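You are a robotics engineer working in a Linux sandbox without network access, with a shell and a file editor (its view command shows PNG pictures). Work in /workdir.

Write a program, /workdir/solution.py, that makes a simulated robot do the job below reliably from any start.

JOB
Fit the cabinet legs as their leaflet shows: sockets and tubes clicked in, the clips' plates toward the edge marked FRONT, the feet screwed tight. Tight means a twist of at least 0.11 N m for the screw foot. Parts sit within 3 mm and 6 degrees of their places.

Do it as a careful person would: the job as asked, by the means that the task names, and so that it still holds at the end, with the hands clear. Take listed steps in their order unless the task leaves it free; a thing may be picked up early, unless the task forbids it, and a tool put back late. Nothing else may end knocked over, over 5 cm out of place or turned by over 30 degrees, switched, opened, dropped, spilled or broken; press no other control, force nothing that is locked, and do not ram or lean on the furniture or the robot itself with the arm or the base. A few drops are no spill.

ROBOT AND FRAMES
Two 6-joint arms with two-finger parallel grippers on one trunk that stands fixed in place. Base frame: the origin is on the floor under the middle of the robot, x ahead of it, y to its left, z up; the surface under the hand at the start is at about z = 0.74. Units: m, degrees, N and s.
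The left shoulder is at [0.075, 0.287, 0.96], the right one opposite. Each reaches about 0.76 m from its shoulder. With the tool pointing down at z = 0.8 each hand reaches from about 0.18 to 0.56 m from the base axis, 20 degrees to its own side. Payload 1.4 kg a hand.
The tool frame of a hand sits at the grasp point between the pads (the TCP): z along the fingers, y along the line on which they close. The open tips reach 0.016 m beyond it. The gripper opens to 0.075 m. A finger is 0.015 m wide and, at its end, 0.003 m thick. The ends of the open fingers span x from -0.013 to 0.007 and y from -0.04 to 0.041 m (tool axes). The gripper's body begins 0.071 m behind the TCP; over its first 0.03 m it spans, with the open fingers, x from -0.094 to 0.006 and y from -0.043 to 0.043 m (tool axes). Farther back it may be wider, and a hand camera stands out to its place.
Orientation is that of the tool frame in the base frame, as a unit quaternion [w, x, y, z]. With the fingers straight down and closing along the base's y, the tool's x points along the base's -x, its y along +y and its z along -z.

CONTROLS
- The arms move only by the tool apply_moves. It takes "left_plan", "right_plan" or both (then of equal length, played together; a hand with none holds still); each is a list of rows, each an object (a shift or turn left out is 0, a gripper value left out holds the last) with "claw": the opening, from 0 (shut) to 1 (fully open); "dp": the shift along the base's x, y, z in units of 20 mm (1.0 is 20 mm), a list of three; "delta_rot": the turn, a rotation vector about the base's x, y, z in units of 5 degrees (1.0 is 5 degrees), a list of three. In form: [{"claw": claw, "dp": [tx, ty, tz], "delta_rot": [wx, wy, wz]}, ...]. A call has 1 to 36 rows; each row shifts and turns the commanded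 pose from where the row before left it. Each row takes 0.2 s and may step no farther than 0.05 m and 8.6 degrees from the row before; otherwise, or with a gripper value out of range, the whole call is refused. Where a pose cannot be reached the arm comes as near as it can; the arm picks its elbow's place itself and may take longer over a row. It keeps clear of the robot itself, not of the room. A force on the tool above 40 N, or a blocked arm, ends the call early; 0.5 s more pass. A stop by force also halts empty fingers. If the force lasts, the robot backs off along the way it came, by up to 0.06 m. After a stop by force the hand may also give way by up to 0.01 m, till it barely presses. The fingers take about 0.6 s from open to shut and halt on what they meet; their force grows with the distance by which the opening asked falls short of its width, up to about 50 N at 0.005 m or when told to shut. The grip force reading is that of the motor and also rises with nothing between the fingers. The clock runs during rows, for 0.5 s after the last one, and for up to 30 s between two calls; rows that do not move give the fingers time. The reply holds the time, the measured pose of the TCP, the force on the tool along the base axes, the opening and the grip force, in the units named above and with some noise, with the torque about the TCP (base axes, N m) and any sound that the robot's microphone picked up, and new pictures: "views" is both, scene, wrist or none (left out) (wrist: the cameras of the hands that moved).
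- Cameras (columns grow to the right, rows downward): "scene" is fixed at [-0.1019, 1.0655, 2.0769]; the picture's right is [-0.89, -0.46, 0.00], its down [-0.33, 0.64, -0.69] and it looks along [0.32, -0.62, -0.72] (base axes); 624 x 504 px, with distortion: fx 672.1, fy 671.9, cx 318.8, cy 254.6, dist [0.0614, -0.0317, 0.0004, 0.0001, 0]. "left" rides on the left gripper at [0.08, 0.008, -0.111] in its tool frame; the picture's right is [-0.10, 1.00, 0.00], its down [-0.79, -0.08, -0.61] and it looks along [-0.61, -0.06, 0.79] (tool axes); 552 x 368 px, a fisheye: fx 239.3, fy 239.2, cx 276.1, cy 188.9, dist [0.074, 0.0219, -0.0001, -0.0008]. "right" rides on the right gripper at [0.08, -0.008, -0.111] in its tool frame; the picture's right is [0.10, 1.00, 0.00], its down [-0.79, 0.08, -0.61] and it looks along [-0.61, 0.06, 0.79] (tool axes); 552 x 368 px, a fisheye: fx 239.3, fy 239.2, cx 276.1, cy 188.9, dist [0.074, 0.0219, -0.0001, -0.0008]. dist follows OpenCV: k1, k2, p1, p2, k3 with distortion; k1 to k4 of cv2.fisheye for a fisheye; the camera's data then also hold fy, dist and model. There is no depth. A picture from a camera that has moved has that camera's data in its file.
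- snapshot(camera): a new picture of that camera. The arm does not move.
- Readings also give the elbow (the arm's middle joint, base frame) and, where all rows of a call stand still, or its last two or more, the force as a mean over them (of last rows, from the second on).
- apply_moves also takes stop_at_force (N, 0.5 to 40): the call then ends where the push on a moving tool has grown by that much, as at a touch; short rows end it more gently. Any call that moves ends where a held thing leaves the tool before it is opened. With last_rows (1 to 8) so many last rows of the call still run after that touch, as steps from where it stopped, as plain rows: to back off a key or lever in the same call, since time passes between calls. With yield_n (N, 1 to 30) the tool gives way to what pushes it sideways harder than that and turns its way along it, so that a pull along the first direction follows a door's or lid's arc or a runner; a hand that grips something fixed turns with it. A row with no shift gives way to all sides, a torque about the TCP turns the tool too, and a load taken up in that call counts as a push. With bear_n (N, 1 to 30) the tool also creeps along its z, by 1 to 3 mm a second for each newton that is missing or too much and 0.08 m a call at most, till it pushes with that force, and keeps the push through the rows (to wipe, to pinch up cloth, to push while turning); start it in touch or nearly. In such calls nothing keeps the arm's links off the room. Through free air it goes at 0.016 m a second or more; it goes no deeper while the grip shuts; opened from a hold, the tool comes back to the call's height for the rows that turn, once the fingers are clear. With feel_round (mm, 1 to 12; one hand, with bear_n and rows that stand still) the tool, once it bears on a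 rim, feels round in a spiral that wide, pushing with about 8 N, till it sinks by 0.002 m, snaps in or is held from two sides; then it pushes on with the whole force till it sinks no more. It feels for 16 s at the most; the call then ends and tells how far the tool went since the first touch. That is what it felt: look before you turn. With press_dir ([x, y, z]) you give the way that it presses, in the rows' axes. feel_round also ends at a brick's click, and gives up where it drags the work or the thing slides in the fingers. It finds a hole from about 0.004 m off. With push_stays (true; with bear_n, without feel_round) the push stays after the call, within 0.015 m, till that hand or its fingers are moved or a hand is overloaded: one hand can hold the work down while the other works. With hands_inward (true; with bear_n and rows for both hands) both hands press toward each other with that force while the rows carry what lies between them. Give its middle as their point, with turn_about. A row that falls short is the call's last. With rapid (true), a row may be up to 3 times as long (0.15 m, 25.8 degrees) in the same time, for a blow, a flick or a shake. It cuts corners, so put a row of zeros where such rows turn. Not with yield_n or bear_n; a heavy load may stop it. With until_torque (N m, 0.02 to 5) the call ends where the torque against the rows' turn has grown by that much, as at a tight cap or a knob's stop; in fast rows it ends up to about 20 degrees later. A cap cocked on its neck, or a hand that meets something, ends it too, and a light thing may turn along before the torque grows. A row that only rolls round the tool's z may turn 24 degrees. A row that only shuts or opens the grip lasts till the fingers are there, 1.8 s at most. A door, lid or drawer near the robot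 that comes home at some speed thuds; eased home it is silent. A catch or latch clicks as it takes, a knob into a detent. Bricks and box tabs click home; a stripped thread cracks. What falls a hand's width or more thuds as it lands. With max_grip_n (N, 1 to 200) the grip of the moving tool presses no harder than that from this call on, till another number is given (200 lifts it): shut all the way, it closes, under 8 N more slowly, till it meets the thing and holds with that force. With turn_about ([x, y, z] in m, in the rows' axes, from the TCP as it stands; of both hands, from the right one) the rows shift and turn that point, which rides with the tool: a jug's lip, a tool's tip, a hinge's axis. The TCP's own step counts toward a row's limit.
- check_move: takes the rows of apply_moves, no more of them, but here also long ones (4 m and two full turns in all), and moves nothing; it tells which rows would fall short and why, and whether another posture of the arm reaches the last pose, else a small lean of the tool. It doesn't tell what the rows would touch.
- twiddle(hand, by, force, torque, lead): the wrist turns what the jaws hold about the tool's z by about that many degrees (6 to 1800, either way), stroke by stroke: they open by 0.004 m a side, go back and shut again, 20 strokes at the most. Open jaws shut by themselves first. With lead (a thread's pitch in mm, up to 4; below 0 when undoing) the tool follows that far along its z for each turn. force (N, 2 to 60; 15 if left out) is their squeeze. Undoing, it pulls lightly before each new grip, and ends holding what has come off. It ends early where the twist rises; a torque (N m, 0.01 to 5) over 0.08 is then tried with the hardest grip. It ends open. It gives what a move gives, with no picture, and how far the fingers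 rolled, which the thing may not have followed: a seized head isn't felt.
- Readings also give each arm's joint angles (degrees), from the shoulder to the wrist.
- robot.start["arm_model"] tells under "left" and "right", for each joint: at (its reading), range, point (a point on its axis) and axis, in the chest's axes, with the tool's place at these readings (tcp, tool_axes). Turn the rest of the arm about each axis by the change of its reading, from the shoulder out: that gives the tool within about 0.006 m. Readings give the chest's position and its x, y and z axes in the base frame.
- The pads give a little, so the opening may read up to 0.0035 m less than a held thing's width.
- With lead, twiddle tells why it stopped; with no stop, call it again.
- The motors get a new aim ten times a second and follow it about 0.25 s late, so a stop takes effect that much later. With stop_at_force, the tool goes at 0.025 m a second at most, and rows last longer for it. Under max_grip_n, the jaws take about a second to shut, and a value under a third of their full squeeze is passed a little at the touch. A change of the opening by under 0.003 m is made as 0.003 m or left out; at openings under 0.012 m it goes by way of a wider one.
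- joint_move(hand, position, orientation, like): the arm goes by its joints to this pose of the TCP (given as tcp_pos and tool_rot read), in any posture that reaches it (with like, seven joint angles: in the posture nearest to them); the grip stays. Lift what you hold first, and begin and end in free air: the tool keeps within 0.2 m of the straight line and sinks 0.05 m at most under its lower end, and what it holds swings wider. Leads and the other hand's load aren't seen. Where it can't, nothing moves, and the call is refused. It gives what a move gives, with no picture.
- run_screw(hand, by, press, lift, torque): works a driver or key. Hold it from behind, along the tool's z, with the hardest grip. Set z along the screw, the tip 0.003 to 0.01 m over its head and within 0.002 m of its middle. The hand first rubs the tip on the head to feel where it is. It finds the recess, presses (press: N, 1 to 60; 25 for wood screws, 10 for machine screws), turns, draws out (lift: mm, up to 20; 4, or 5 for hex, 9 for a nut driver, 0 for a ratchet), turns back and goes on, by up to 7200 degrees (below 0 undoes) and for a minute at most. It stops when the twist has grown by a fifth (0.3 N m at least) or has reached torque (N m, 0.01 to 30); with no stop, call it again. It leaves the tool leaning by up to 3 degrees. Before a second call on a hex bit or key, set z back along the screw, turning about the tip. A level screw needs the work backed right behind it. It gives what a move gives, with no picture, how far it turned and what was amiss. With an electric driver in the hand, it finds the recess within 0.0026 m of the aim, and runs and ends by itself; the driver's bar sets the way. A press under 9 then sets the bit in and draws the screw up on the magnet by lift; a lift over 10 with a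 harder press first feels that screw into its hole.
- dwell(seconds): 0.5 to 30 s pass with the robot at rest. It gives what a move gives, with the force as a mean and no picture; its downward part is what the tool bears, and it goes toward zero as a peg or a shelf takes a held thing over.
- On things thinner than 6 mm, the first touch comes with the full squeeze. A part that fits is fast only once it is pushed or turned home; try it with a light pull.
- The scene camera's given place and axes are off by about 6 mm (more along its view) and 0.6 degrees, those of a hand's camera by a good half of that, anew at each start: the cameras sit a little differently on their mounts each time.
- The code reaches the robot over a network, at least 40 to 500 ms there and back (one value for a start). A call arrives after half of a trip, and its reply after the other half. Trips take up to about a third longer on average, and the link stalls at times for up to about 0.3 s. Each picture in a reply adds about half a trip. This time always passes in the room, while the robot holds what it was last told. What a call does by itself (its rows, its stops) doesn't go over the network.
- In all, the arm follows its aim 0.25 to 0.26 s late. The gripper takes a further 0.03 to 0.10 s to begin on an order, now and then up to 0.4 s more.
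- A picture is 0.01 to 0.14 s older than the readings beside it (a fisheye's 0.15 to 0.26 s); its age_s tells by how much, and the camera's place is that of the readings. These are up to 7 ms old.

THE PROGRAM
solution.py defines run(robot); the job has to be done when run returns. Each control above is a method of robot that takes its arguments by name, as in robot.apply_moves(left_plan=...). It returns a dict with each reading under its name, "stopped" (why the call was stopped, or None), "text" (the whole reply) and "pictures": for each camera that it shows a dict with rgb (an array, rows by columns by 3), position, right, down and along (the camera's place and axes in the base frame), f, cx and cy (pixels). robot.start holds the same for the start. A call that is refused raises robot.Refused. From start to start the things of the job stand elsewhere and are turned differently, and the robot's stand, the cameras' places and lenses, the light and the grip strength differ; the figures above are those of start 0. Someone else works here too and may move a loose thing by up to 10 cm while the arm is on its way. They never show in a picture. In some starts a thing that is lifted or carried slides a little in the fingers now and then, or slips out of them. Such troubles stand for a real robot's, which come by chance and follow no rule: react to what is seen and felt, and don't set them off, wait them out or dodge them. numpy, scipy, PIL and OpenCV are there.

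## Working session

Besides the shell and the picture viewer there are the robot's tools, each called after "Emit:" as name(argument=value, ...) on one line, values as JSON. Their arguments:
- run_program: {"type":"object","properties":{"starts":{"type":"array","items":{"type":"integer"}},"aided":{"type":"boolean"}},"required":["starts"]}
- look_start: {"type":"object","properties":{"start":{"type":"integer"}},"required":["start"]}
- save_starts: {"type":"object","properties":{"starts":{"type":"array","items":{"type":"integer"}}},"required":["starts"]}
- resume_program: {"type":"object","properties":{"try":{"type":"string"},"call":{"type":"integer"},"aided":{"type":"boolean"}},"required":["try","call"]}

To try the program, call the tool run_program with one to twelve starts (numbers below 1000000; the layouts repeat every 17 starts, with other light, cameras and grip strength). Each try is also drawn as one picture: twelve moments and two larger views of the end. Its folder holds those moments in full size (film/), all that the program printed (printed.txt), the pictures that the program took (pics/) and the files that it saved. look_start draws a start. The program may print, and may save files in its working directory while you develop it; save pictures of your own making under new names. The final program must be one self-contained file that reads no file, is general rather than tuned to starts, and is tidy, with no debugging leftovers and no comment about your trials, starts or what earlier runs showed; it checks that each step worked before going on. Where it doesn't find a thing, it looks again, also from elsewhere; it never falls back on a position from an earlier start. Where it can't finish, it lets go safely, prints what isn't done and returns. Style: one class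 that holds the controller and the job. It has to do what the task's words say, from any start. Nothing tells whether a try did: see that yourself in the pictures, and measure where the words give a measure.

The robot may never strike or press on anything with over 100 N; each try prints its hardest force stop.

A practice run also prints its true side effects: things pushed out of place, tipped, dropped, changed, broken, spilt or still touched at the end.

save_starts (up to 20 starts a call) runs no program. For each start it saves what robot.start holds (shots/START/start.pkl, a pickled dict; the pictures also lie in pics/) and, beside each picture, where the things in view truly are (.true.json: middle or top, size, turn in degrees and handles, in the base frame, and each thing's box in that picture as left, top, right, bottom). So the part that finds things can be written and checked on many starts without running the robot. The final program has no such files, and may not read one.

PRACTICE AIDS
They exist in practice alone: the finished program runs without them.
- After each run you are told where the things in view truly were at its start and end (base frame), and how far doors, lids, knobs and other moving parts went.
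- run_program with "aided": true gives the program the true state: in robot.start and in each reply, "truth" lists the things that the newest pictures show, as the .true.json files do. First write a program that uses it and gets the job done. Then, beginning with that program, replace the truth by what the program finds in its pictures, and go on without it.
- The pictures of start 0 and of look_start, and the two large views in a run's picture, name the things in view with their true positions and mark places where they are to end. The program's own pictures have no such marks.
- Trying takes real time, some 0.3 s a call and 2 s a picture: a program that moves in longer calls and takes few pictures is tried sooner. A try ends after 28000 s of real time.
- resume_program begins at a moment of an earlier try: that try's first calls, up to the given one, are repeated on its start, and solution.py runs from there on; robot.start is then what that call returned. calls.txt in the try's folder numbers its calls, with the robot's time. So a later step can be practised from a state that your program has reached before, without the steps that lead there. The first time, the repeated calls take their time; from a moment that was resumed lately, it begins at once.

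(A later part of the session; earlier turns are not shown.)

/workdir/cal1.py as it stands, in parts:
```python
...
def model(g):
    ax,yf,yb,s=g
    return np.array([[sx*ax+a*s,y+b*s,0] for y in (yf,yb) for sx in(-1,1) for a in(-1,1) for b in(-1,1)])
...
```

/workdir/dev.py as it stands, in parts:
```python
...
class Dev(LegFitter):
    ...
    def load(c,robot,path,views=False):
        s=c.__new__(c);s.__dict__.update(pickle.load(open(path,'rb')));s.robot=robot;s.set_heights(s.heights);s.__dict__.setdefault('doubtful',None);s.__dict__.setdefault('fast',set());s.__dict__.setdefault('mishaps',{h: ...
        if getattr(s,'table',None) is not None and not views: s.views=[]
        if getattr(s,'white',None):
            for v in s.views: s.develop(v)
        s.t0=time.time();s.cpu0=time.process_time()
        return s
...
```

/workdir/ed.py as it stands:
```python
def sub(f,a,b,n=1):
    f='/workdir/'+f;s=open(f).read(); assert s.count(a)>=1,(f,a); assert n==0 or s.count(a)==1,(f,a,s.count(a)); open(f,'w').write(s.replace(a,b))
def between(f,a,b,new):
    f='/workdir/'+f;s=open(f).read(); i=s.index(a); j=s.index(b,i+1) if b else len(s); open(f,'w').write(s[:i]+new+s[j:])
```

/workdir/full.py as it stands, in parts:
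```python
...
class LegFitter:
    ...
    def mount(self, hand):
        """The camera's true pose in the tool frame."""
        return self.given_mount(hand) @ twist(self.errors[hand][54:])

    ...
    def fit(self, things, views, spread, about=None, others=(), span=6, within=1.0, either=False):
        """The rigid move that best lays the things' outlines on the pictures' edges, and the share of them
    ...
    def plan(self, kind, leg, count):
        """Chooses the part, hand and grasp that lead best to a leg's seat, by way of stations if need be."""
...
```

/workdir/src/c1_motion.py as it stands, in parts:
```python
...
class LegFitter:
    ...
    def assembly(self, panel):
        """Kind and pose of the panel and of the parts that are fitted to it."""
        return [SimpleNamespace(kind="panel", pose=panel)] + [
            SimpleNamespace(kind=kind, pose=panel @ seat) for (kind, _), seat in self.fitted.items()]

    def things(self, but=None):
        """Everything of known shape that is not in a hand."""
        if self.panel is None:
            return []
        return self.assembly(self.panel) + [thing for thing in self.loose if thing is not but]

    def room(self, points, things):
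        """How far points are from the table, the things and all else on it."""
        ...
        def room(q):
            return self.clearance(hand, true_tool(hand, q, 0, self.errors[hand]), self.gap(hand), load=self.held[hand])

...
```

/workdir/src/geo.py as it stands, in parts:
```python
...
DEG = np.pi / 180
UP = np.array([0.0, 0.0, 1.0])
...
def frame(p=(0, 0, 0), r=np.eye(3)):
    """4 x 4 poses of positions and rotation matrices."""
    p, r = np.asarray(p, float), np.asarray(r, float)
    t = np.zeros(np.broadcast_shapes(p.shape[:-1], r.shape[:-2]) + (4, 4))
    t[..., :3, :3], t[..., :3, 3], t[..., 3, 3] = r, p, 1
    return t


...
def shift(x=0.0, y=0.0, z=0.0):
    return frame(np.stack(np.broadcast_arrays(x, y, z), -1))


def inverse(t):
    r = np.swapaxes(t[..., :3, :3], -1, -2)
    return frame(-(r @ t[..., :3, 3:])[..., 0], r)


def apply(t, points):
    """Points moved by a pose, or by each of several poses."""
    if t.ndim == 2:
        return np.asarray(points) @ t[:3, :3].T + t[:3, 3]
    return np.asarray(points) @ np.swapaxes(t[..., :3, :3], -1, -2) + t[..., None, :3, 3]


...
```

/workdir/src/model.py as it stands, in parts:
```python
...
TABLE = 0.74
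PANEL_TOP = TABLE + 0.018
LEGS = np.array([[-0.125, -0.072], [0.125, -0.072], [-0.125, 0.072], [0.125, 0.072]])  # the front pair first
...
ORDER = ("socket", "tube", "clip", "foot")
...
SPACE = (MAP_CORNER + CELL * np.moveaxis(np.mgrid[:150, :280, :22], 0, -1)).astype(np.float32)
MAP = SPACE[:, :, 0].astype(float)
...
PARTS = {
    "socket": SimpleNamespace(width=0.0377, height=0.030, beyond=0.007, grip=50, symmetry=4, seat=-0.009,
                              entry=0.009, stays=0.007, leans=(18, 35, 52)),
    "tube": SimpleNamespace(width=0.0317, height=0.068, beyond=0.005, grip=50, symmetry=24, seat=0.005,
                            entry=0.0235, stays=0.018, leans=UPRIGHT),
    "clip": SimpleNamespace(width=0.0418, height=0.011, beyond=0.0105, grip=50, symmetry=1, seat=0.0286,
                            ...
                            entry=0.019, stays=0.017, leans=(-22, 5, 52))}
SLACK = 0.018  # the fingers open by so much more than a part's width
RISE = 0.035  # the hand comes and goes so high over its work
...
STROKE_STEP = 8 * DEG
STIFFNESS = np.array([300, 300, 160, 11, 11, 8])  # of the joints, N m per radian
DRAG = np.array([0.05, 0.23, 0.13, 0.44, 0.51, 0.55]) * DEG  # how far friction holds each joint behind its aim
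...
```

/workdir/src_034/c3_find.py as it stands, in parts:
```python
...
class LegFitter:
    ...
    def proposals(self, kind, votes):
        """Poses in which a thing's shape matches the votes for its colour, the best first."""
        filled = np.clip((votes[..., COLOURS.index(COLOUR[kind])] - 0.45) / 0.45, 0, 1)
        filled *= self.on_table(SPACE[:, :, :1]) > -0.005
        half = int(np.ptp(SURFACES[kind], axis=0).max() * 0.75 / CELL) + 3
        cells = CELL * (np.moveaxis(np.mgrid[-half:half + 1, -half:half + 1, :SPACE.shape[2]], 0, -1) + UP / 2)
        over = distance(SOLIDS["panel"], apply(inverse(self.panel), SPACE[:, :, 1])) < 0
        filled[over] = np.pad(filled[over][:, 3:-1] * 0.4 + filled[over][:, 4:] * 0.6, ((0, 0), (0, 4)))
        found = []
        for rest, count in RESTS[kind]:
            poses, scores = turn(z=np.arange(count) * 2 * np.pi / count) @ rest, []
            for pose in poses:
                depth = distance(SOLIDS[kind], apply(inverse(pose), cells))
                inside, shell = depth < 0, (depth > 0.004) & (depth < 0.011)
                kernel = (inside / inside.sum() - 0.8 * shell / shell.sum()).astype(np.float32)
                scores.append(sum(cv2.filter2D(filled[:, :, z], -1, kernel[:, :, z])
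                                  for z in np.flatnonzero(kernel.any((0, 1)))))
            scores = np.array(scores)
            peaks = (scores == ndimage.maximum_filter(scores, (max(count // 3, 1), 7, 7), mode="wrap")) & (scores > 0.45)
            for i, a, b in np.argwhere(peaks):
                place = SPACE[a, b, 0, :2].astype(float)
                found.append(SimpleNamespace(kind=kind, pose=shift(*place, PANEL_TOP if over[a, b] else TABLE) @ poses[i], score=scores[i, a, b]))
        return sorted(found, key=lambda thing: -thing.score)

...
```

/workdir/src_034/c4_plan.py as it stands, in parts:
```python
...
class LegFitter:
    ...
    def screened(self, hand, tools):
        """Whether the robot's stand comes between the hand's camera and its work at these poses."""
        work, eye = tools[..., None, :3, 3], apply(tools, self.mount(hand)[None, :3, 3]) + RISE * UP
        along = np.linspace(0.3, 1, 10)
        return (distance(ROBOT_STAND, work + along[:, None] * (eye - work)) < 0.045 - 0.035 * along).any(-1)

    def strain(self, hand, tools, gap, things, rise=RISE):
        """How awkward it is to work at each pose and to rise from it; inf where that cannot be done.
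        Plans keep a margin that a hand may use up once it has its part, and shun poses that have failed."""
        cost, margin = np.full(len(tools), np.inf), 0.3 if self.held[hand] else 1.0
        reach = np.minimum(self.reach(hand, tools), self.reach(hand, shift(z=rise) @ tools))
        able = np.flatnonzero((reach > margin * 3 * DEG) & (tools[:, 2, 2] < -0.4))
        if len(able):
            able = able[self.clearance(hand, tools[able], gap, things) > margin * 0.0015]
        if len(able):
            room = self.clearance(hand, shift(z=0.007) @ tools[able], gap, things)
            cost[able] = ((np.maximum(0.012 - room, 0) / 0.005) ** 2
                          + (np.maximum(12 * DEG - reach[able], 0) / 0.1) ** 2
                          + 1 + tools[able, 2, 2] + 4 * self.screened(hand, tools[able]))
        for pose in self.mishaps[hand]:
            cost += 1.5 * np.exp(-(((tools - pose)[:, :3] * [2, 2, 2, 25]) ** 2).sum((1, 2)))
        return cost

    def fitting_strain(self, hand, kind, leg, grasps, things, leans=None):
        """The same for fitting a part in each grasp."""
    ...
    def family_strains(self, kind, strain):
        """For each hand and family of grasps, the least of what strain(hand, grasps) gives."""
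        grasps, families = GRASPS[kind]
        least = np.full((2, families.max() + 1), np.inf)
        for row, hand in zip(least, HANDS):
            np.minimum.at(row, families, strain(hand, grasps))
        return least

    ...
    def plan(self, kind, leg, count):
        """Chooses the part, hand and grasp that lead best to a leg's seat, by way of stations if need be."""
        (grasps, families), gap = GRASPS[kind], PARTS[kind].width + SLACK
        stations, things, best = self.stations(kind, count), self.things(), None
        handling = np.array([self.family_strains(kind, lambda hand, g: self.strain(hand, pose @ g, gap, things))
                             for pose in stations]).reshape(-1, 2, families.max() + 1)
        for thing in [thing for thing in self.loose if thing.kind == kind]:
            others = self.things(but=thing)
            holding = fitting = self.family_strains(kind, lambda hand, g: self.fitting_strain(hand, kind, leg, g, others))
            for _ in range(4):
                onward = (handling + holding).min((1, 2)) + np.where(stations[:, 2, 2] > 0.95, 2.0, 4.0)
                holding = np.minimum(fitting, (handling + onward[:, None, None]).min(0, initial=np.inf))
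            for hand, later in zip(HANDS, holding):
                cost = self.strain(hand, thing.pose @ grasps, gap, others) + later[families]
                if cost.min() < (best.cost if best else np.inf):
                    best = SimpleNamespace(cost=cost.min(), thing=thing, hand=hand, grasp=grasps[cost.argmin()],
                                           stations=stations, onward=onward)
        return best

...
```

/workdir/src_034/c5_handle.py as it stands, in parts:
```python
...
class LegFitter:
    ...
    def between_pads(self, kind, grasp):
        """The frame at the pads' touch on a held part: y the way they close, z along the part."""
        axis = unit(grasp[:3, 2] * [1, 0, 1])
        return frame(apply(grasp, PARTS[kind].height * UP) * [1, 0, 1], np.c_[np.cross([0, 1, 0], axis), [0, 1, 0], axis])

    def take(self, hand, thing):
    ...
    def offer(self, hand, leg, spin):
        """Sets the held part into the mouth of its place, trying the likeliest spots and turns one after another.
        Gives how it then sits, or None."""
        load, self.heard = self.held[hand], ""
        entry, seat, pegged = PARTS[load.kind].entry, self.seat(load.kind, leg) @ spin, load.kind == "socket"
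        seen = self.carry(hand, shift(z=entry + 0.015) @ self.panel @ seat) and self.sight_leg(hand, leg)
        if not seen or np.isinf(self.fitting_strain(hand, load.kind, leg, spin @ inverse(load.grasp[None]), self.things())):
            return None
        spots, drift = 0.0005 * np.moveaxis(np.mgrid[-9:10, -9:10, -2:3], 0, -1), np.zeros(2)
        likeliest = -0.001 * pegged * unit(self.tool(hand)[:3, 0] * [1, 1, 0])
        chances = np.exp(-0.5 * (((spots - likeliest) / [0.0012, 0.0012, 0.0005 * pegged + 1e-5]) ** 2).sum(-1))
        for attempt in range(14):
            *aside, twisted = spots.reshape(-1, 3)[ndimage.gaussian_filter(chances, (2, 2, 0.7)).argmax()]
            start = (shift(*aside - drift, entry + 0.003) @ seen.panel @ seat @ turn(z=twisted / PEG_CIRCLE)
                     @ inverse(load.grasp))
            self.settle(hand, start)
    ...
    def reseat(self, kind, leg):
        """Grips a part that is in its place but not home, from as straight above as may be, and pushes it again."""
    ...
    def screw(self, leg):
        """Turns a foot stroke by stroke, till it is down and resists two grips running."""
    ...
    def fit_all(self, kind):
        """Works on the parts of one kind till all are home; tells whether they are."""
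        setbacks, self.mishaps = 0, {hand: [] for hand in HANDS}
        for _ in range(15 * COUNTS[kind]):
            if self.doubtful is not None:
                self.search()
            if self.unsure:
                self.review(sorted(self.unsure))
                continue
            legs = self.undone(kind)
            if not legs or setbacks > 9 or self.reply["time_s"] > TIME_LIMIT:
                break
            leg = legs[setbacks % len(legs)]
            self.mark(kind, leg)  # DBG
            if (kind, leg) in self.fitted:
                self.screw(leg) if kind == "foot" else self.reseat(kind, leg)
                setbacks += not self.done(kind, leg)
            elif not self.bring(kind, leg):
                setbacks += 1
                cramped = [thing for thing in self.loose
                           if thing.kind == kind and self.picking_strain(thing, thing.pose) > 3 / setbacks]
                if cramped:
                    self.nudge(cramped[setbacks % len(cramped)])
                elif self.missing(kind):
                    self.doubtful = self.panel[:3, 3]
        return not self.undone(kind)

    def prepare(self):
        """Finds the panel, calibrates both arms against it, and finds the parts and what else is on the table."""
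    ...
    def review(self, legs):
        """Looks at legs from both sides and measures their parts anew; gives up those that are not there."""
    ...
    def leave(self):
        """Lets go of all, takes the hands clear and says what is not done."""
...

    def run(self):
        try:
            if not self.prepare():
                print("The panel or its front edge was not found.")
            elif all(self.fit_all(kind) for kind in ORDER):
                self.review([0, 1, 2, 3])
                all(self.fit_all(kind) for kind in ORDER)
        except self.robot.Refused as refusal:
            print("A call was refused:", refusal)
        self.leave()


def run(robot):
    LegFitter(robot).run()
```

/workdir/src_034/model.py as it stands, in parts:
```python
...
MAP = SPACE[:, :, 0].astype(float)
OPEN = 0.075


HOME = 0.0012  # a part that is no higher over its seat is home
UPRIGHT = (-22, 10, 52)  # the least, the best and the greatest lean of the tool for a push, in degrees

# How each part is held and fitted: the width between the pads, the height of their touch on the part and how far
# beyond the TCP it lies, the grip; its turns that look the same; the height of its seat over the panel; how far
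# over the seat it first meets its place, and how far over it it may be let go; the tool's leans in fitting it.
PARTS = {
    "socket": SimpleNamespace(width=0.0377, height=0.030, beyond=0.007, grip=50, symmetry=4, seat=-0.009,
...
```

```bash
cd /workdir && python3 - <<'E'
from ed import *
between('src/model.py','SLACK = 0.018','STIFFNESS = ','''OPEN = 0.075
SLACK = 0.018  # the fingers open by so much more than a part's width
RISE = 0.035  # the hand comes and goes so high over its work
PEG_CIRCLE = 0.02  # the radius on which a socket's pegs stand
PUSHES = (6, 12, 18, 24, 29, 34)  # the steps in which a push grows, in newtons
PITCH = 0.003
THREAD = 0.012  # a foot that is set into its tube stands so far over its seat
STROKE_STEP = 8 * DEG
TIME_LIMIT = 6000  # no new step is begun after so many seconds
''')
sub('src/c3_find.py','''            peaks = (scores == ndimage.maximum_filter(scores, (max(count // 3, 1), 7, 7), mode="wrap")) & (scores > 0.45)
            for i, a, b in np.argwhere(peaks):
                place = SPACE[a, b, 0, :2].astype(float)
                found.append(SimpleNamespace(kind=kind, pose=shift(*place, PANEL_TOP if over[a, b] else TABLE) @ poses[i], score=scores[i, a, b]))
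''','''            peaks = scores == ndimage.maximum_filter(scores, (max(count // 3, 1), 7, 7), mode="wrap")
            for i, a, b in np.argwhere(peaks & (scores > 0.45)):
                place = shift(*MAP[a, b, :2], PANEL_TOP if over[a, b] else TABLE)
                found.append(SimpleNamespace(kind=kind, pose=place @ poses[i], score=scores[i, a, b]))
''')
sub('src/c4_plan.py','''            holding = fitting = self.family_strains(kind, lambda hand, g: self.fitting_strain(hand, kind, leg, g, others))
''','''            fitting = self.family_strains(kind, lambda hand, g: self.fitting_strain(hand, kind, leg, g, others))
            holding = fitting
''')
sub('src/c4_plan.py','''    def strain(self, hand, tools, gap''','''    def obscured(self, hand, tools, things):
        """The same for the things on the table."""
        work, eye = tools[:, None, :3, 3], apply(tools, self.mount(hand)[None, :3, 3])
        return (self.room(work + np.linspace(0.5, 0.95, 5)[:, None] * (eye - work), things) < 0.012).any(1)

    def strain(self, hand, tools, gap''')
sub('src/c4_plan.py','''                          + 1 + tools[able, 2, 2] + 4 * self.screened(hand, tools[able]))
''','''                          + 1 + tools[able, 2, 2] + 4 * self.screened(hand, tools[able])
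                          + 2 * self.obscured(hand, tools[able], things))
''')
sub('src/c5_handle.py','''        return frame(apply(grasp, PARTS[kind].height * UP) * [1, 0, 1], np.c_[np.cross([0, 1, 0], axis), [0, 1, 0], axis])
''','''        touch = apply(grasp, PARTS[kind].height * UP) * [1, 0, 1]
        return frame(touch, np.c_[np.cross([0, 1, 0], axis), [0, 1, 0], axis])
''')
sub('src/c5_handle.py','''        if not seen or np.isinf(self.fitting_strain(hand, load.kind, leg, spin @ inverse(load.grasp[None]), self.things())):
''','''        grasps = spin @ inverse(load.grasp[None])
        if not seen or np.isinf(self.fitting_strain(hand, load.kind, leg, grasps, self.things())):
''')
sub('src/c5_handle.py','''                self.screw(leg) if kind == "foot" else self.reseat(kind, leg)
''','''                if kind == "foot":
                    self.screw(leg)
                else:
                    self.reseat(kind, leg)
''')
between('src/c5_handle.py','    def run(self):','def run(robot):','''    def fit_kit(self):
        """Fits the kinds of part in the leaflet's order, each only when those before it are home."""
        return all(self.fit_all(kind) for kind in ORDER)

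    def run(self):
        try:
            if not self.prepare():
                print("The panel or its front edge was not found.")
            elif self.fit_kit():
                self.review([0, 1, 2, 3])
                self.fit_kit()
        except (self.robot.Refused, ValueError) as error:
            print("Could not go on:", error)
        self.leave()


''')
E
grep -n "move, support = self.fit(self.assembly(panel), \[view\]" -A4 src/c5_handle.py | cut -c1-200
```

```text
172:                move, support = self.fit(self.assembly(panel), [view], [0.0007, 0.0007, 0.0004, 0.002, 0.002, 0.002],
173-                                         panel @ shift(*LEGS[leg]), self.loose + hiding, 3, 0.06)
174-                self.keep(view, self.assembly(move @ panel), others=hiding, at=apply(self.panel, [*LEGS[leg], 0.03]), half=75, k=2)  # DBG
175-                return SimpleNamespace(view=view, panel=move @ panel)
176-        self.log("PANEL UNSEEN")  # DBG
```

```bash
cd /workdir && python3 - <<'E'
from ed import *
sub('src/c5_handle.py','''                move, support = self.fit(self.assembly(panel), [view], [0.0007, 0.0007, 0.0004, 0.002, 0.002, 0.002],
                                         panel @ shift(*LEGS[leg]), self.loose + hiding, 3, 0.06)
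''','''                move, _ = self.fit(self.assembly(panel), [view], [0.0007, 0.0007, 0.0004, 0.002, 0.002, 0.002],
                                   panel @ shift(*LEGS[leg]), self.loose + hiding, 3, 0.06)
''')
E
python3 build.py final && python3 lint.py | grep -v "unused local" && cat > st8.py <<'E'
import sys,glob;sys.path.insert(0,'/workdir')
from dev import *
# effect of the obscured cost on plans of saved states
for d in sorted(glob.glob('runs/034_start*'))[:4]:
    for f in sorted(glob.glob(d+'/st/*.pkl')):
        kind,leg=f.split('_')[-1][:-5],int(f[-5])
        s=Dev.load(None,f)
        if (kind,leg) in s.fitted or leg!=int(f[-5]): continue
        out=[]
        for on in (0,1):
            s.random=np.random.default_rng(1)
            if not on: s.obscured=lambda h,t,th:np.zeros(len(t))
            else: del s.obscured
            p=s.plan(kind,leg,45);out.append(p and (p.hand[0],round(float(p.cost),2),round(np.arctan2(-p.grasp[2,0],-p.grasp[2,2])/DEG)))
        if out[0]!=out[1]: print(d[-2:],f.split('/')[-1],out)
E
time python3 st8.py
```

```text
unused globals {'grasps_of', 'surface'}
unused methods set() stored never read set() self undefined set()
long []
words []
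Still running in the background as job /tmp/bash_jobs.1000/691ebfbe0fe8 (pid 11036).
```

```bash
cat /tmp/bash_jobs.1000/691ebfbe0fe8/stdout | tail -30; cat /tmp/bash_jobs.1000/691ebfbe0fe8/stderr
```

```text
unused globals {'grasps_of', 'surface'}
unused methods set() stored never read set() self undefined set()
long []
words []
62 0080_socket1.pkl [('l', 0.44, 30), ('l', 0.49, 30)]

real	10m49.424s
user	10m39.942s
sys	0m9.209s
```

Emit:
run_program(starts=[72,73,74,75,76,77,78], aided=false)

```text
start 72: the program ran to its end; ended at 2370 s after 1076 calls; force stops 0; side effects: none; picture: runs/035_start72/film.png
truly, at the start (base frame, m): cabinet floor panel middle [0.423, -0.157, 0.749], turned 90.0 degrees; plinth clip middle [0.247, 0.178, 0.751], turned -69.0 degrees; plinth clip middle [0.22, 0.031, 0.751], turned -91.0 degrees; leg socket middle [0.502, 0.191, 0.759], turned -58.0 degrees; leg tube middle [0.393, 0.104, 0.756], turned 151.0 degrees; screw foot middle [0.234, -0.4, 0.759], turned -167.0 degrees; leg socket middle [0.517, -0.491, 0.759], turned -70.0 degrees; leg tube middle [0.389, 0.181, 0.782], turned -96.0 degrees; screw foot middle [0.388, -0.496, 0.757], turned 173.0 degrees; leg socket middle [0.516, 0.079, 0.759], turned 157.0 degrees; leg tube middle [0.325, 0.058, 0.782], turned -106.0 degrees; screw foot middle [0.228, -0.517, 0.759], turned -95.0 degrees; leg socket middle [0.476, -0.388, 0.759], turned -82.0 degrees; leg tube middle [0.316, 0.198, 0.782], turned -98.0 degrees; screw foot middle [0.223, -0.31, 0.759], turned 146.0 degrees; thick pine block middle [0.35, -0.415, 0.753], turned -87.0 degrees
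truly, at the end (base frame, m): cabinet floor panel middle [0.422, -0.158, 0.749], turned 90.0 degrees; plinth clip middle [0.499, -0.283, 0.797], turned 90.0 degrees; plinth clip middle [0.501, -0.033, 0.797], turned 89.0 degrees; leg socket middle [0.35, -0.032, 0.767], turned 0.0 degrees; leg tube middle [0.348, -0.282, 0.805], turned 77.0 degrees; screw foot middle [0.492, -0.283, 0.846], turned 72.0 degrees; leg socket middle [0.492, -0.283, 0.767], turned 0.0 degrees; leg tube middle [0.35, -0.032, 0.805], turned -127.0 degrees; screw foot middle [0.348, -0.283, 0.847], turned -86.0 degrees; leg socket middle [0.348, -0.282, 0.767], turned 90.0 degrees; leg tube middle [0.493, -0.033, 0.805], turned -106.0 degrees; screw foot middle [0.493, -0.033, 0.846], turned 129.0 degrees; leg socket middle [0.493, -0.033, 0.767], turned -90.0 degrees; leg tube middle [0.492, -0.283, 0.805], turned 170.0 degrees; screw foot middle [0.35, -0.031, 0.847], turned 130.0 degrees; thick pine block middle [0.35, -0.415, 0.753], turned -87.0 degrees
All four legs are fitted and tight.

start 73: the program ran to its end; ended at 2438 s after 1110 calls; force stops 0; side effects: none; picture: runs/035_start73/film.png
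truly, at the start (base frame, m): cabinet floor panel middle [0.364, -0.15, 0.749], turned -90.0 degrees; plinth clip middle [0.213, 0.158, 0.751], turned -88.0 degrees; plinth clip middle [0.221, 0.079, 0.751], turned -73.0 degrees; leg socket middle [0.585, 0.153, 0.759], turned -133.0 degrees; leg tube middle [0.412, 0.074, 0.756], turned 53.0 degrees; screw foot middle [0.305, -0.55, 0.759], turned -92.0 degrees; leg socket middle [0.507, -0.532, 0.759], turned -51.0 degrees; leg tube middle [0.399, 0.183, 0.756], turned -113.0 degrees; screw foot middle [0.234, -0.477, 0.759], turned 97.0 degrees; leg socket middle [0.488, 0.067, 0.759], turned -87.0 degrees; leg tube middle [0.321, 0.096, 0.756], turned -131.0 degrees; screw foot middle [0.243, -0.362, 0.759], turned -5.0 degrees; leg socket middle [0.563, -0.437, 0.759], turned 89.0 degrees; leg tube middle [0.328, 0.17, 0.782], turned -91.0 degrees; screw foot middle [0.399, -0.567, 0.759], turned -38.0 degrees; thick pine block middle [0.345, -0.43, 0.753], turned -90.0 degrees
truly, at the end (base frame, m): cabinet floor panel middle [0.414, -0.153, 0.749], turned -59.0 degrees; plinth clip middle [0.283, -0.086, 0.797], turned -59.0 degrees; plinth clip middle [0.41, -0.301, 0.797], turned -60.0 degrees; leg socket middle [0.289, -0.082, 0.767], turned 121.0 degrees; leg tube middle [0.289, -0.082, 0.805], turned -41.0 degrees; screw foot middle [0.414, -0.008, 0.847], turned 18.0 degrees; leg socket middle [0.416, -0.297, 0.767], turned -59.0 degrees; leg tube middle [0.413, -0.009, 0.805], turned 150.0 degrees; screw foot middle [0.289, -0.082, 0.847], turned -170.0 degrees; leg socket middle [0.54, -0.223, 0.768], turned 31.0 degrees; leg tube middle [0.416, -0.297, 0.805], turned 121.0 degrees; screw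 foot middle [0.415, -0.297, 0.847], turned 59.0 degrees; leg socket middle [0.413, -0.009, 0.767], turned -59.0 degrees; leg tube middle [0.539, -0.223, 0.805], turned -58.0 degrees; screw foot middle [0.539, -0.222, 0.847], turned 11.0 degrees; thick pine block middle [0.345, -0.43, 0.753], turned -90.0 degrees
All four legs are fitted and tight.

start 74: the program ran to its end; ended at 1082 s after 475 calls; force stops 0; side effects: none; picture: runs/035_start74/film.png
truly, at the start (base frame, m): cabinet floor panel middle [0.394, -0.055, 0.749], turned -82.0 degrees; plinth clip middle [0.22, 0.289, 0.751], turned -25.0 degrees; plinth clip middle [0.254, 0.189, 0.751], turned -100.0 degrees; leg socket middle [0.597, 0.26, 0.759], turned -98.0 degrees; leg tube middle [0.399, 0.163, 0.782], turned -88.0 degrees; screw foot middle [0.209, -0.43, 0.759], turned -47.0 degrees; leg socket middle [0.577, -0.428, 0.759], turned 143.0 degrees; leg tube middle [0.411, 0.31, 0.782], turned -78.0 degrees; screw foot middle [0.355, -0.441, 0.757], turned -82.0 degrees; leg socket middle [0.502, 0.202, 0.759], turned -89.0 degrees; leg tube middle [0.396, 0.23, 0.782], turned -104.0 degrees; screw foot middle [0.228, -0.328, 0.759], turned -123.0 degrees; leg socket middle [0.456, -0.285, 0.759], turned 90.0 degrees; leg tube middle [0.307, 0.255, 0.756], turned 168.0 degrees; screw foot middle [0.378, -0.317, 0.766], turned -83.0 degrees; thick pine block middle [0.343, -0.362, 0.753], turned -83.0 degrees
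truly, at the end (base frame, m): cabinet floor panel middle [0.394, -0.054, 0.749], turned -83.0 degrees; plinth clip middle [0.22, 0.289, 0.751], turned -25.0 degrees; plinth clip middle [0.254, 0.189, 0.751], turned -100.0 degrees; leg socket middle [0.45, 0.079, 0.767], turned -83.0 degrees; leg tube middle [0.547, 0.04, 0.756], turned -147.0 degrees; screw foot middle [0.209, -0.43, 0.759], turned -47.0 degrees; leg socket middle [0.339, -0.187, 0.767], turned -83.0 degrees; leg tube middle [0.482, -0.169, 0.805], turned -55.0 degrees; screw foot middle [0.355, -0.441, 0.757], turned -82.0 degrees; leg socket middle [0.308, 0.061, 0.767], turned 97.0 degrees; leg tube middle [0.45, 0.079, 0.805], turned 144.0 degrees; screw foot middle [0.228, -0.328, 0.759], turned -123.0 degrees; leg socket middle [0.482, -0.169, 0.767], turned 7.0 degrees; leg tube middle [0.339, -0.187, 0.805], turned 111.0 degrees; screw foot middle [0.379, -0.317, 0.766], turned -84.0 degrees; green lever breaker middle [0.325, -0.54, 0.778], turned -93.0 degrees
Not done: tube of the first front leg, clip of the first front leg, clip of the second front leg, foot of the first front leg, foot of the second front leg, foot of the first back leg, foot of the second back leg

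start 75: the program ran to its end; ended at 2706 s after 1438 calls; force stops 7, the hardest at 46 N; side effects: none; picture: runs/035_start75/film.png
truly, at the start (base frame, m): cabinet floor panel middle [0.445, -0.097, 0.749], turned -90.0 degrees; plinth clip middle [0.282, 0.23, 0.751], turned -65.0 degrees; plinth clip middle [0.322, 0.114, 0.751], turned -88.0 degrees; leg socket middle [0.637, 0.222, 0.759], turned -115.0 degrees; leg tube middle [0.467, 0.113, 0.782], turned -72.0 degrees; screw foot middle [0.452, -0.51, 0.759], turned -117.0 degrees; leg socket middle [0.538, -0.445, 0.759], turned -154.0 degrees; leg tube middle [0.432, 0.241, 0.756], turned 32.0 degrees; screw foot middle [0.433, -0.429, 0.757], turned 169.0 degrees; leg socket middle [0.537, 0.137, 0.759], turned -93.0 degrees; leg tube middle [0.413, 0.142, 0.782], turned -84.0 degrees; screw foot middle [0.292, -0.487, 0.759], turned -34.0 degrees; leg socket middle [0.543, -0.324, 0.759], turned -77.0 degrees; leg tube middle [0.372, 0.223, 0.782], turned -95.0 degrees; screw foot middle [0.281, -0.319, 0.759], turned 97.0 degrees; thick pine block middle [0.39, -0.354, 0.753], turned -82.0 degrees
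truly, at the end (base frame, m): cabinet floor panel middle [0.445, -0.098, 0.749], turned -90.0 degrees; plinth clip middle [0.367, 0.028, 0.797], turned -90.0 degrees; plinth clip middle [0.365, -0.222, 0.797], turned -91.0 degrees; leg socket middle [0.518, 0.027, 0.767], turned -90.0 degrees; leg tube middle [0.517, -0.223, 0.805], turned 152.0 degrees; screw foot middle [0.374, 0.028, 0.846], turned 62.0 degrees; leg socket middle [0.374, 0.028, 0.767], turned 0.0 degrees; leg tube middle [0.373, -0.222, 0.805], turned -39.0 degrees; screw foot middle [0.373, -0.222, 0.846], turned -94.0 degrees; leg socket middle [0.373, -0.222, 0.767], turned 180.0 degrees; leg tube middle [0.374, 0.028, 0.805], turned 156.0 degrees; screw foot middle [0.517, -0.223, 0.846], turned 70.0 degrees; leg socket middle [0.517, -0.223, 0.767], turned 180.0 degrees; leg tube middle [0.518, 0.027, 0.805], turned 116.0 degrees; screw foot middle [0.518, 0.027, 0.847], turned 81.0 degrees; green lever breaker middle [0.375, -0.59, 0.778], turned -93.0 degrees
All four legs are fitted and tight.

start 76: the program ran to its end; ended at 2995 s after 1194 calls; force stops 1, the hardest at 43 N; side effects: none; picture: runs/035_start76/film.png
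truly, at the start (base frame, m): cabinet floor panel middle [0.364, -0.15, 0.749], turned -90.0 degrees; plinth clip middle [0.231, 0.191, 0.751], turned -26.0 degrees; plinth clip middle [0.219, 0.082, 0.751], turned 86.0 degrees; leg socket middle [0.59, 0.181, 0.759], turned -108.0 degrees; leg tube middle [0.4, 0.059, 0.782], turned -54.0 degrees; screw foot middle [0.474, -0.52, 0.759], turned -97.0 degrees; leg socket middle [0.611, -0.453, 0.759], turned 121.0 degrees; leg tube middle [0.407, 0.13, 0.782], turned -82.0 degrees; screw foot middle [0.206, -0.53, 0.759], turned 26.0 degrees; leg socket middle [0.477, 0.112, 0.759], turned -70.0 degrees; leg tube middle [0.29, 0.058, 0.782], turned -84.0 degrees; screw foot middle [0.202, -0.245, 0.759], turned 19.0 degrees; leg socket middle [0.532, -0.36, 0.759], turned -86.0 degrees; leg tube middle [0.31, 0.165, 0.782], turned -65.0 degrees; screw foot middle [0.288, -0.558, 0.759], turned 59.0 degrees; thick pine block middle [0.345, -0.43, 0.753], turned -90.0 degrees
truly, at the end (base frame, m): cabinet floor panel middle [0.364, -0.151, 0.749], turned -90.0 degrees; plinth clip middle [0.287, -0.026, 0.797], turned -90.0 degrees; plinth clip middle [0.279, -0.275, 0.848], turned -94.0 degrees; leg socket middle [0.294, -0.026, 0.767], turned 180.0 degrees; leg tube middle [0.438, -0.027, 0.805], turned 3.0 degrees; screw foot middle [0.474, -0.52, 0.759], turned -97.0 degrees; leg socket middle [0.436, -0.277, 0.767], turned -90.0 degrees; leg tube middle [0.294, -0.026, 0.805], turned -69.0 degrees; screw foot middle [0.206, -0.53, 0.759], turned 26.0 degrees; leg socket middle [0.292, -0.276, 0.767], turned -90.0 degrees; leg tube middle [0.436, -0.277, 0.805], turned -72.0 degrees; screw foot middle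 [0.202, -0.245, 0.759], turned 19.0 degrees; leg socket middle [0.438, -0.027, 0.767], turned 90.0 degrees; leg tube middle [0.292, -0.276, 0.805], turned -156.0 degrees; screw foot middle [0.288, -0.558, 0.759], turned 59.0 degrees; thick pine block middle [0.345, -0.43, 0.753], turned -90.0 degrees
Not done: clip of the second front leg, foot of the first front leg, foot of the second front leg, foot of the first back leg, foot of the second back leg

start 77: the program ran to its end; ended at 1993 s after 1090 calls; force stops 0; side effects: none; picture: runs/035_start77/film.png
truly, at the start (base frame, m): cabinet floor panel middle [0.473, -0.165, 0.749], turned -94.0 degrees; plinth clip middle [0.336, 0.201, 0.751], turned -78.0 degrees; plinth clip middle [0.322, 0.075, 0.751], turned -144.0 degrees; leg socket middle [0.625, 0.167, 0.759], turned 164.0 degrees; leg tube middle [0.526, 0.089, 0.782], turned -83.0 degrees; screw foot middle [0.429, -0.559, 0.759], turned -146.0 degrees; leg socket middle [0.668, -0.471, 0.759], turned -167.0 degrees; leg tube middle [0.502, 0.19, 0.782], turned -120.0 degrees; screw foot middle [0.338, -0.539, 0.759], turned 95.0 degrees; leg socket middle [0.637, 0.08, 0.759], turned -168.0 degrees; leg tube middle [0.426, 0.078, 0.782], turned -93.0 degrees; screw foot middle [0.292, -0.311, 0.759], turned 42.0 degrees; leg socket middle [0.57, -0.486, 0.759], turned 110.0 degrees; leg tube middle [0.44, 0.18, 0.782], turned -104.0 degrees; screw foot middle [0.311, -0.4, 0.759], turned 28.0 degrees; thick pine block middle [0.445, -0.43, 0.753], turned -90.0 degrees
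truly, at the end (base frame, m): cabinet floor panel middle [0.472, -0.165, 0.749], turned -95.0 degrees; plinth clip middle [0.405, -0.034, 0.798], turned -94.0 degrees; plinth clip middle [0.384, -0.283, 0.797], turned -95.0 degrees; leg socket middle [0.535, -0.296, 0.767], turned -95.0 degrees; leg tube middle [0.391, -0.284, 0.805], turned -84.0 degrees; screw foot middle [0.391, -0.284, 0.847], turned -133.0 degrees; leg socket middle [0.391, -0.284, 0.767], turned -95.0 degrees; leg tube middle [0.413, -0.034, 0.805], turned -47.0 degrees; screw foot middle [0.535, -0.296, 0.846], turned 18.0 degrees; leg socket middle [0.412, -0.035, 0.767], turned -95.0 degrees; leg tube middle [0.555, -0.046, 0.805], turned -155.0 degrees; screw foot middle [0.413, -0.034, 0.847], turned 56.0 degrees; leg socket middle [0.555, -0.047, 0.767], turned 175.0 degrees; leg tube middle [0.535, -0.296, 0.805], turned -166.0 degrees; screw foot middle [0.555, -0.046, 0.847], turned 54.0 degrees; thick pine block middle [0.445, -0.43, 0.753], turned -90.0 degrees
All four legs are fitted and tight.

start 78: the program ran to its end; ended at 2023 s after 947 calls; force stops 0; side effects: none; picture: runs/035_start78/film.png
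truly, at the start (base frame, m): cabinet floor panel middle [0.414, -0.2, 0.749], turned -90.0 degrees; plinth clip middle [0.278, 0.147, 0.751], turned -68.0 degrees; plinth clip middle [0.29, 0.017, 0.751], turned -81.0 degrees; leg socket middle [0.54, 0.121, 0.759], turned -76.0 degrees; leg tube middle [0.456, 0.012, 0.782], turned -60.0 degrees; screw foot middle [0.616, -0.476, 0.759], turned 6.0 degrees; leg socket middle [0.532, -0.585, 0.759], turned -74.0 degrees; leg tube middle [0.437, 0.108, 0.782], turned -122.0 degrees; screw foot middle [0.441, -0.62, 0.759], turned -89.0 degrees; leg socket middle [0.556, 0.025, 0.759], turned -16.0 degrees; leg tube middle [0.362, 0.019, 0.782], turned -92.0 degrees; screw foot middle [0.279, -0.492, 0.759], turned 66.0 degrees; leg socket middle [0.516, -0.464, 0.759], turned -161.0 degrees; leg tube middle [0.375, 0.107, 0.782], turned -96.0 degrees; screw foot middle [0.247, -0.312, 0.759], turned -96.0 degrees; thick pine block middle [0.395, -0.48, 0.753], turned -90.0 degrees
truly, at the end (base frame, m): cabinet floor panel middle [0.413, -0.201, 0.749], turned -90.0 degrees; plinth clip middle [0.334, -0.326, 0.797], turned -91.0 degrees; plinth clip middle [0.335, -0.075, 0.797], turned -90.0 degrees; leg socket middle [0.341, -0.326, 0.767], turned 0.0 degrees; leg tube middle [0.485, -0.327, 0.805], turned -36.0 degrees; screw foot middle [0.342, -0.326, 0.847], turned 63.0 degrees; leg socket middle [0.486, -0.076, 0.767], turned 90.0 degrees; leg tube middle [0.342, -0.075, 0.805], turned 115.0 degrees; screw foot middle [0.486, -0.076, 0.846], turned -48.0 degrees; leg socket middle [0.342, -0.076, 0.767], turned -90.0 degrees; leg tube middle [0.486, -0.076, 0.805], turned -65.0 degrees; screw foot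 middle [0.484, -0.327, 0.847], turned 18.0 degrees; leg socket middle [0.485, -0.326, 0.767], turned 90.0 degrees; leg tube middle [0.341, -0.326, 0.805], turned -130.0 degrees; screw foot middle [0.342, -0.075, 0.847], turned -99.0 degrees; thick pine block middle [0.395, -0.48, 0.753], turned -90.0 degrees
All four legs are fitted and tight.
```

```bash
cd /workdir && cp -r src src_035 && cp solution.py sol_035.py; ls runs/035_start74 runs/035_start74/pics | head -20; ls runs/035_start74/pics | wc -l; tail -n 75 runs/035_start74/calls.txt | cut -c1-150
```

```text
runs/035_start74:
calls.txt
film
film.png
pics
printed.txt
solution.py

runs/035_start74/pics:
000_left.json
000_left.png
000_right.json
000_right.png
000_scene.json
000_scene.png
004_left.json
004_left.png
007_left.json
007_left.png
009_left.json
244
401 904.1 s apply_moves
402 906.6 s apply_moves
403 906.9 s snapshot
404 909.0 s apply_moves
405 910.5 s apply_moves
406 912.0 s apply_moves
407 913.5 s apply_moves
408 914.8 s apply_moves
409 916.7 s apply_moves
410 917.1 s snapshot
411 922.3 s apply_moves
412 926.7 s apply_moves
413 930.0 s apply_moves
414 930.4 s snapshot
415 932.2 s apply_moves
416 934.2 s apply_moves
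417 935.6 s apply_moves
418 937.5 s apply_moves
419 937.9 s snapshot
420 944.1 s apply_moves
421 944.6 s snapshot
422 946.6 s apply_moves
423 949.2 s apply_moves
424 949.5 s snapshot
425 951.6 s apply_moves
426 953.1 s apply_moves
427 954.6 s apply_moves
428 956.1 s apply_moves
429 957.6 s apply_moves
430 958.9 s apply_moves
431 960.8 s apply_moves
432 961.2 s snapshot
433 966.7 s apply_moves
434 969.9 s apply_moves
435 970.3 s snapshot
436 972.0 s apply_moves
437 973.6 s apply_moves
438 975.6 s apply_moves
439 977.5 s apply_moves
440 979.4 s apply_moves
441 979.8 s snapshot
442 986.5 s apply_moves
443 986.9 s snapshot
444 988.8 s apply_moves
445 990.3 s apply_moves
446 991.8 s apply_moves
447 993.7 s apply_moves
448 995.0 s apply_moves
449 996.9 s apply_moves
450 1001.6 s apply_moves
451 1007.3 s apply_moves
452 1013.1 s apply_moves
453 1013.5 s snapshot
454 1015.2 s apply_moves
455 1017.3 s apply_moves
456 1018.6 s apply_moves
457 1020.6 s apply_moves
458 1020.9 s snapshot
459 1025.2 s apply_moves
460 1025.7 s snapshot
461 1027.5 s apply_moves
462 1029.0 s apply_moves
463 1030.6 s apply_moves
464 1032.1 s apply_moves
465 1033.6 s apply_moves
466 1036.1 s apply_moves
467 1036.5 s snapshot
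468 1038.5 s apply_moves
469 1040.0 s apply_moves
470 1041.6 s apply_moves
471 1043.1 s apply_moves
472 1044.3 s apply_moves
473 1046.3 s apply_moves
474 1046.6 s snapshot
475 1081.3 s apply_moves
```

View /workdir/runs/035_start74/film.png

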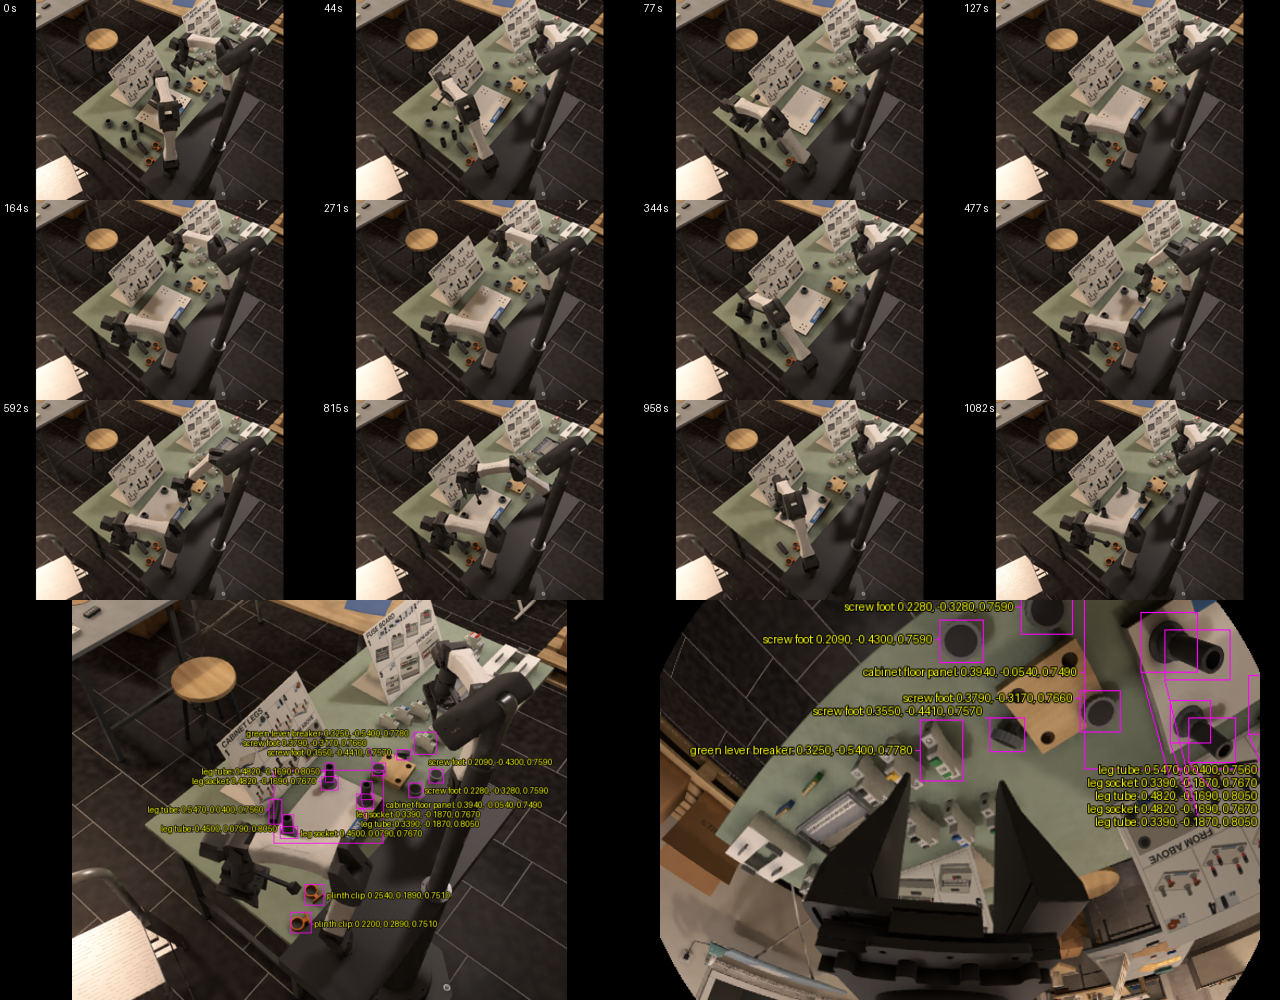

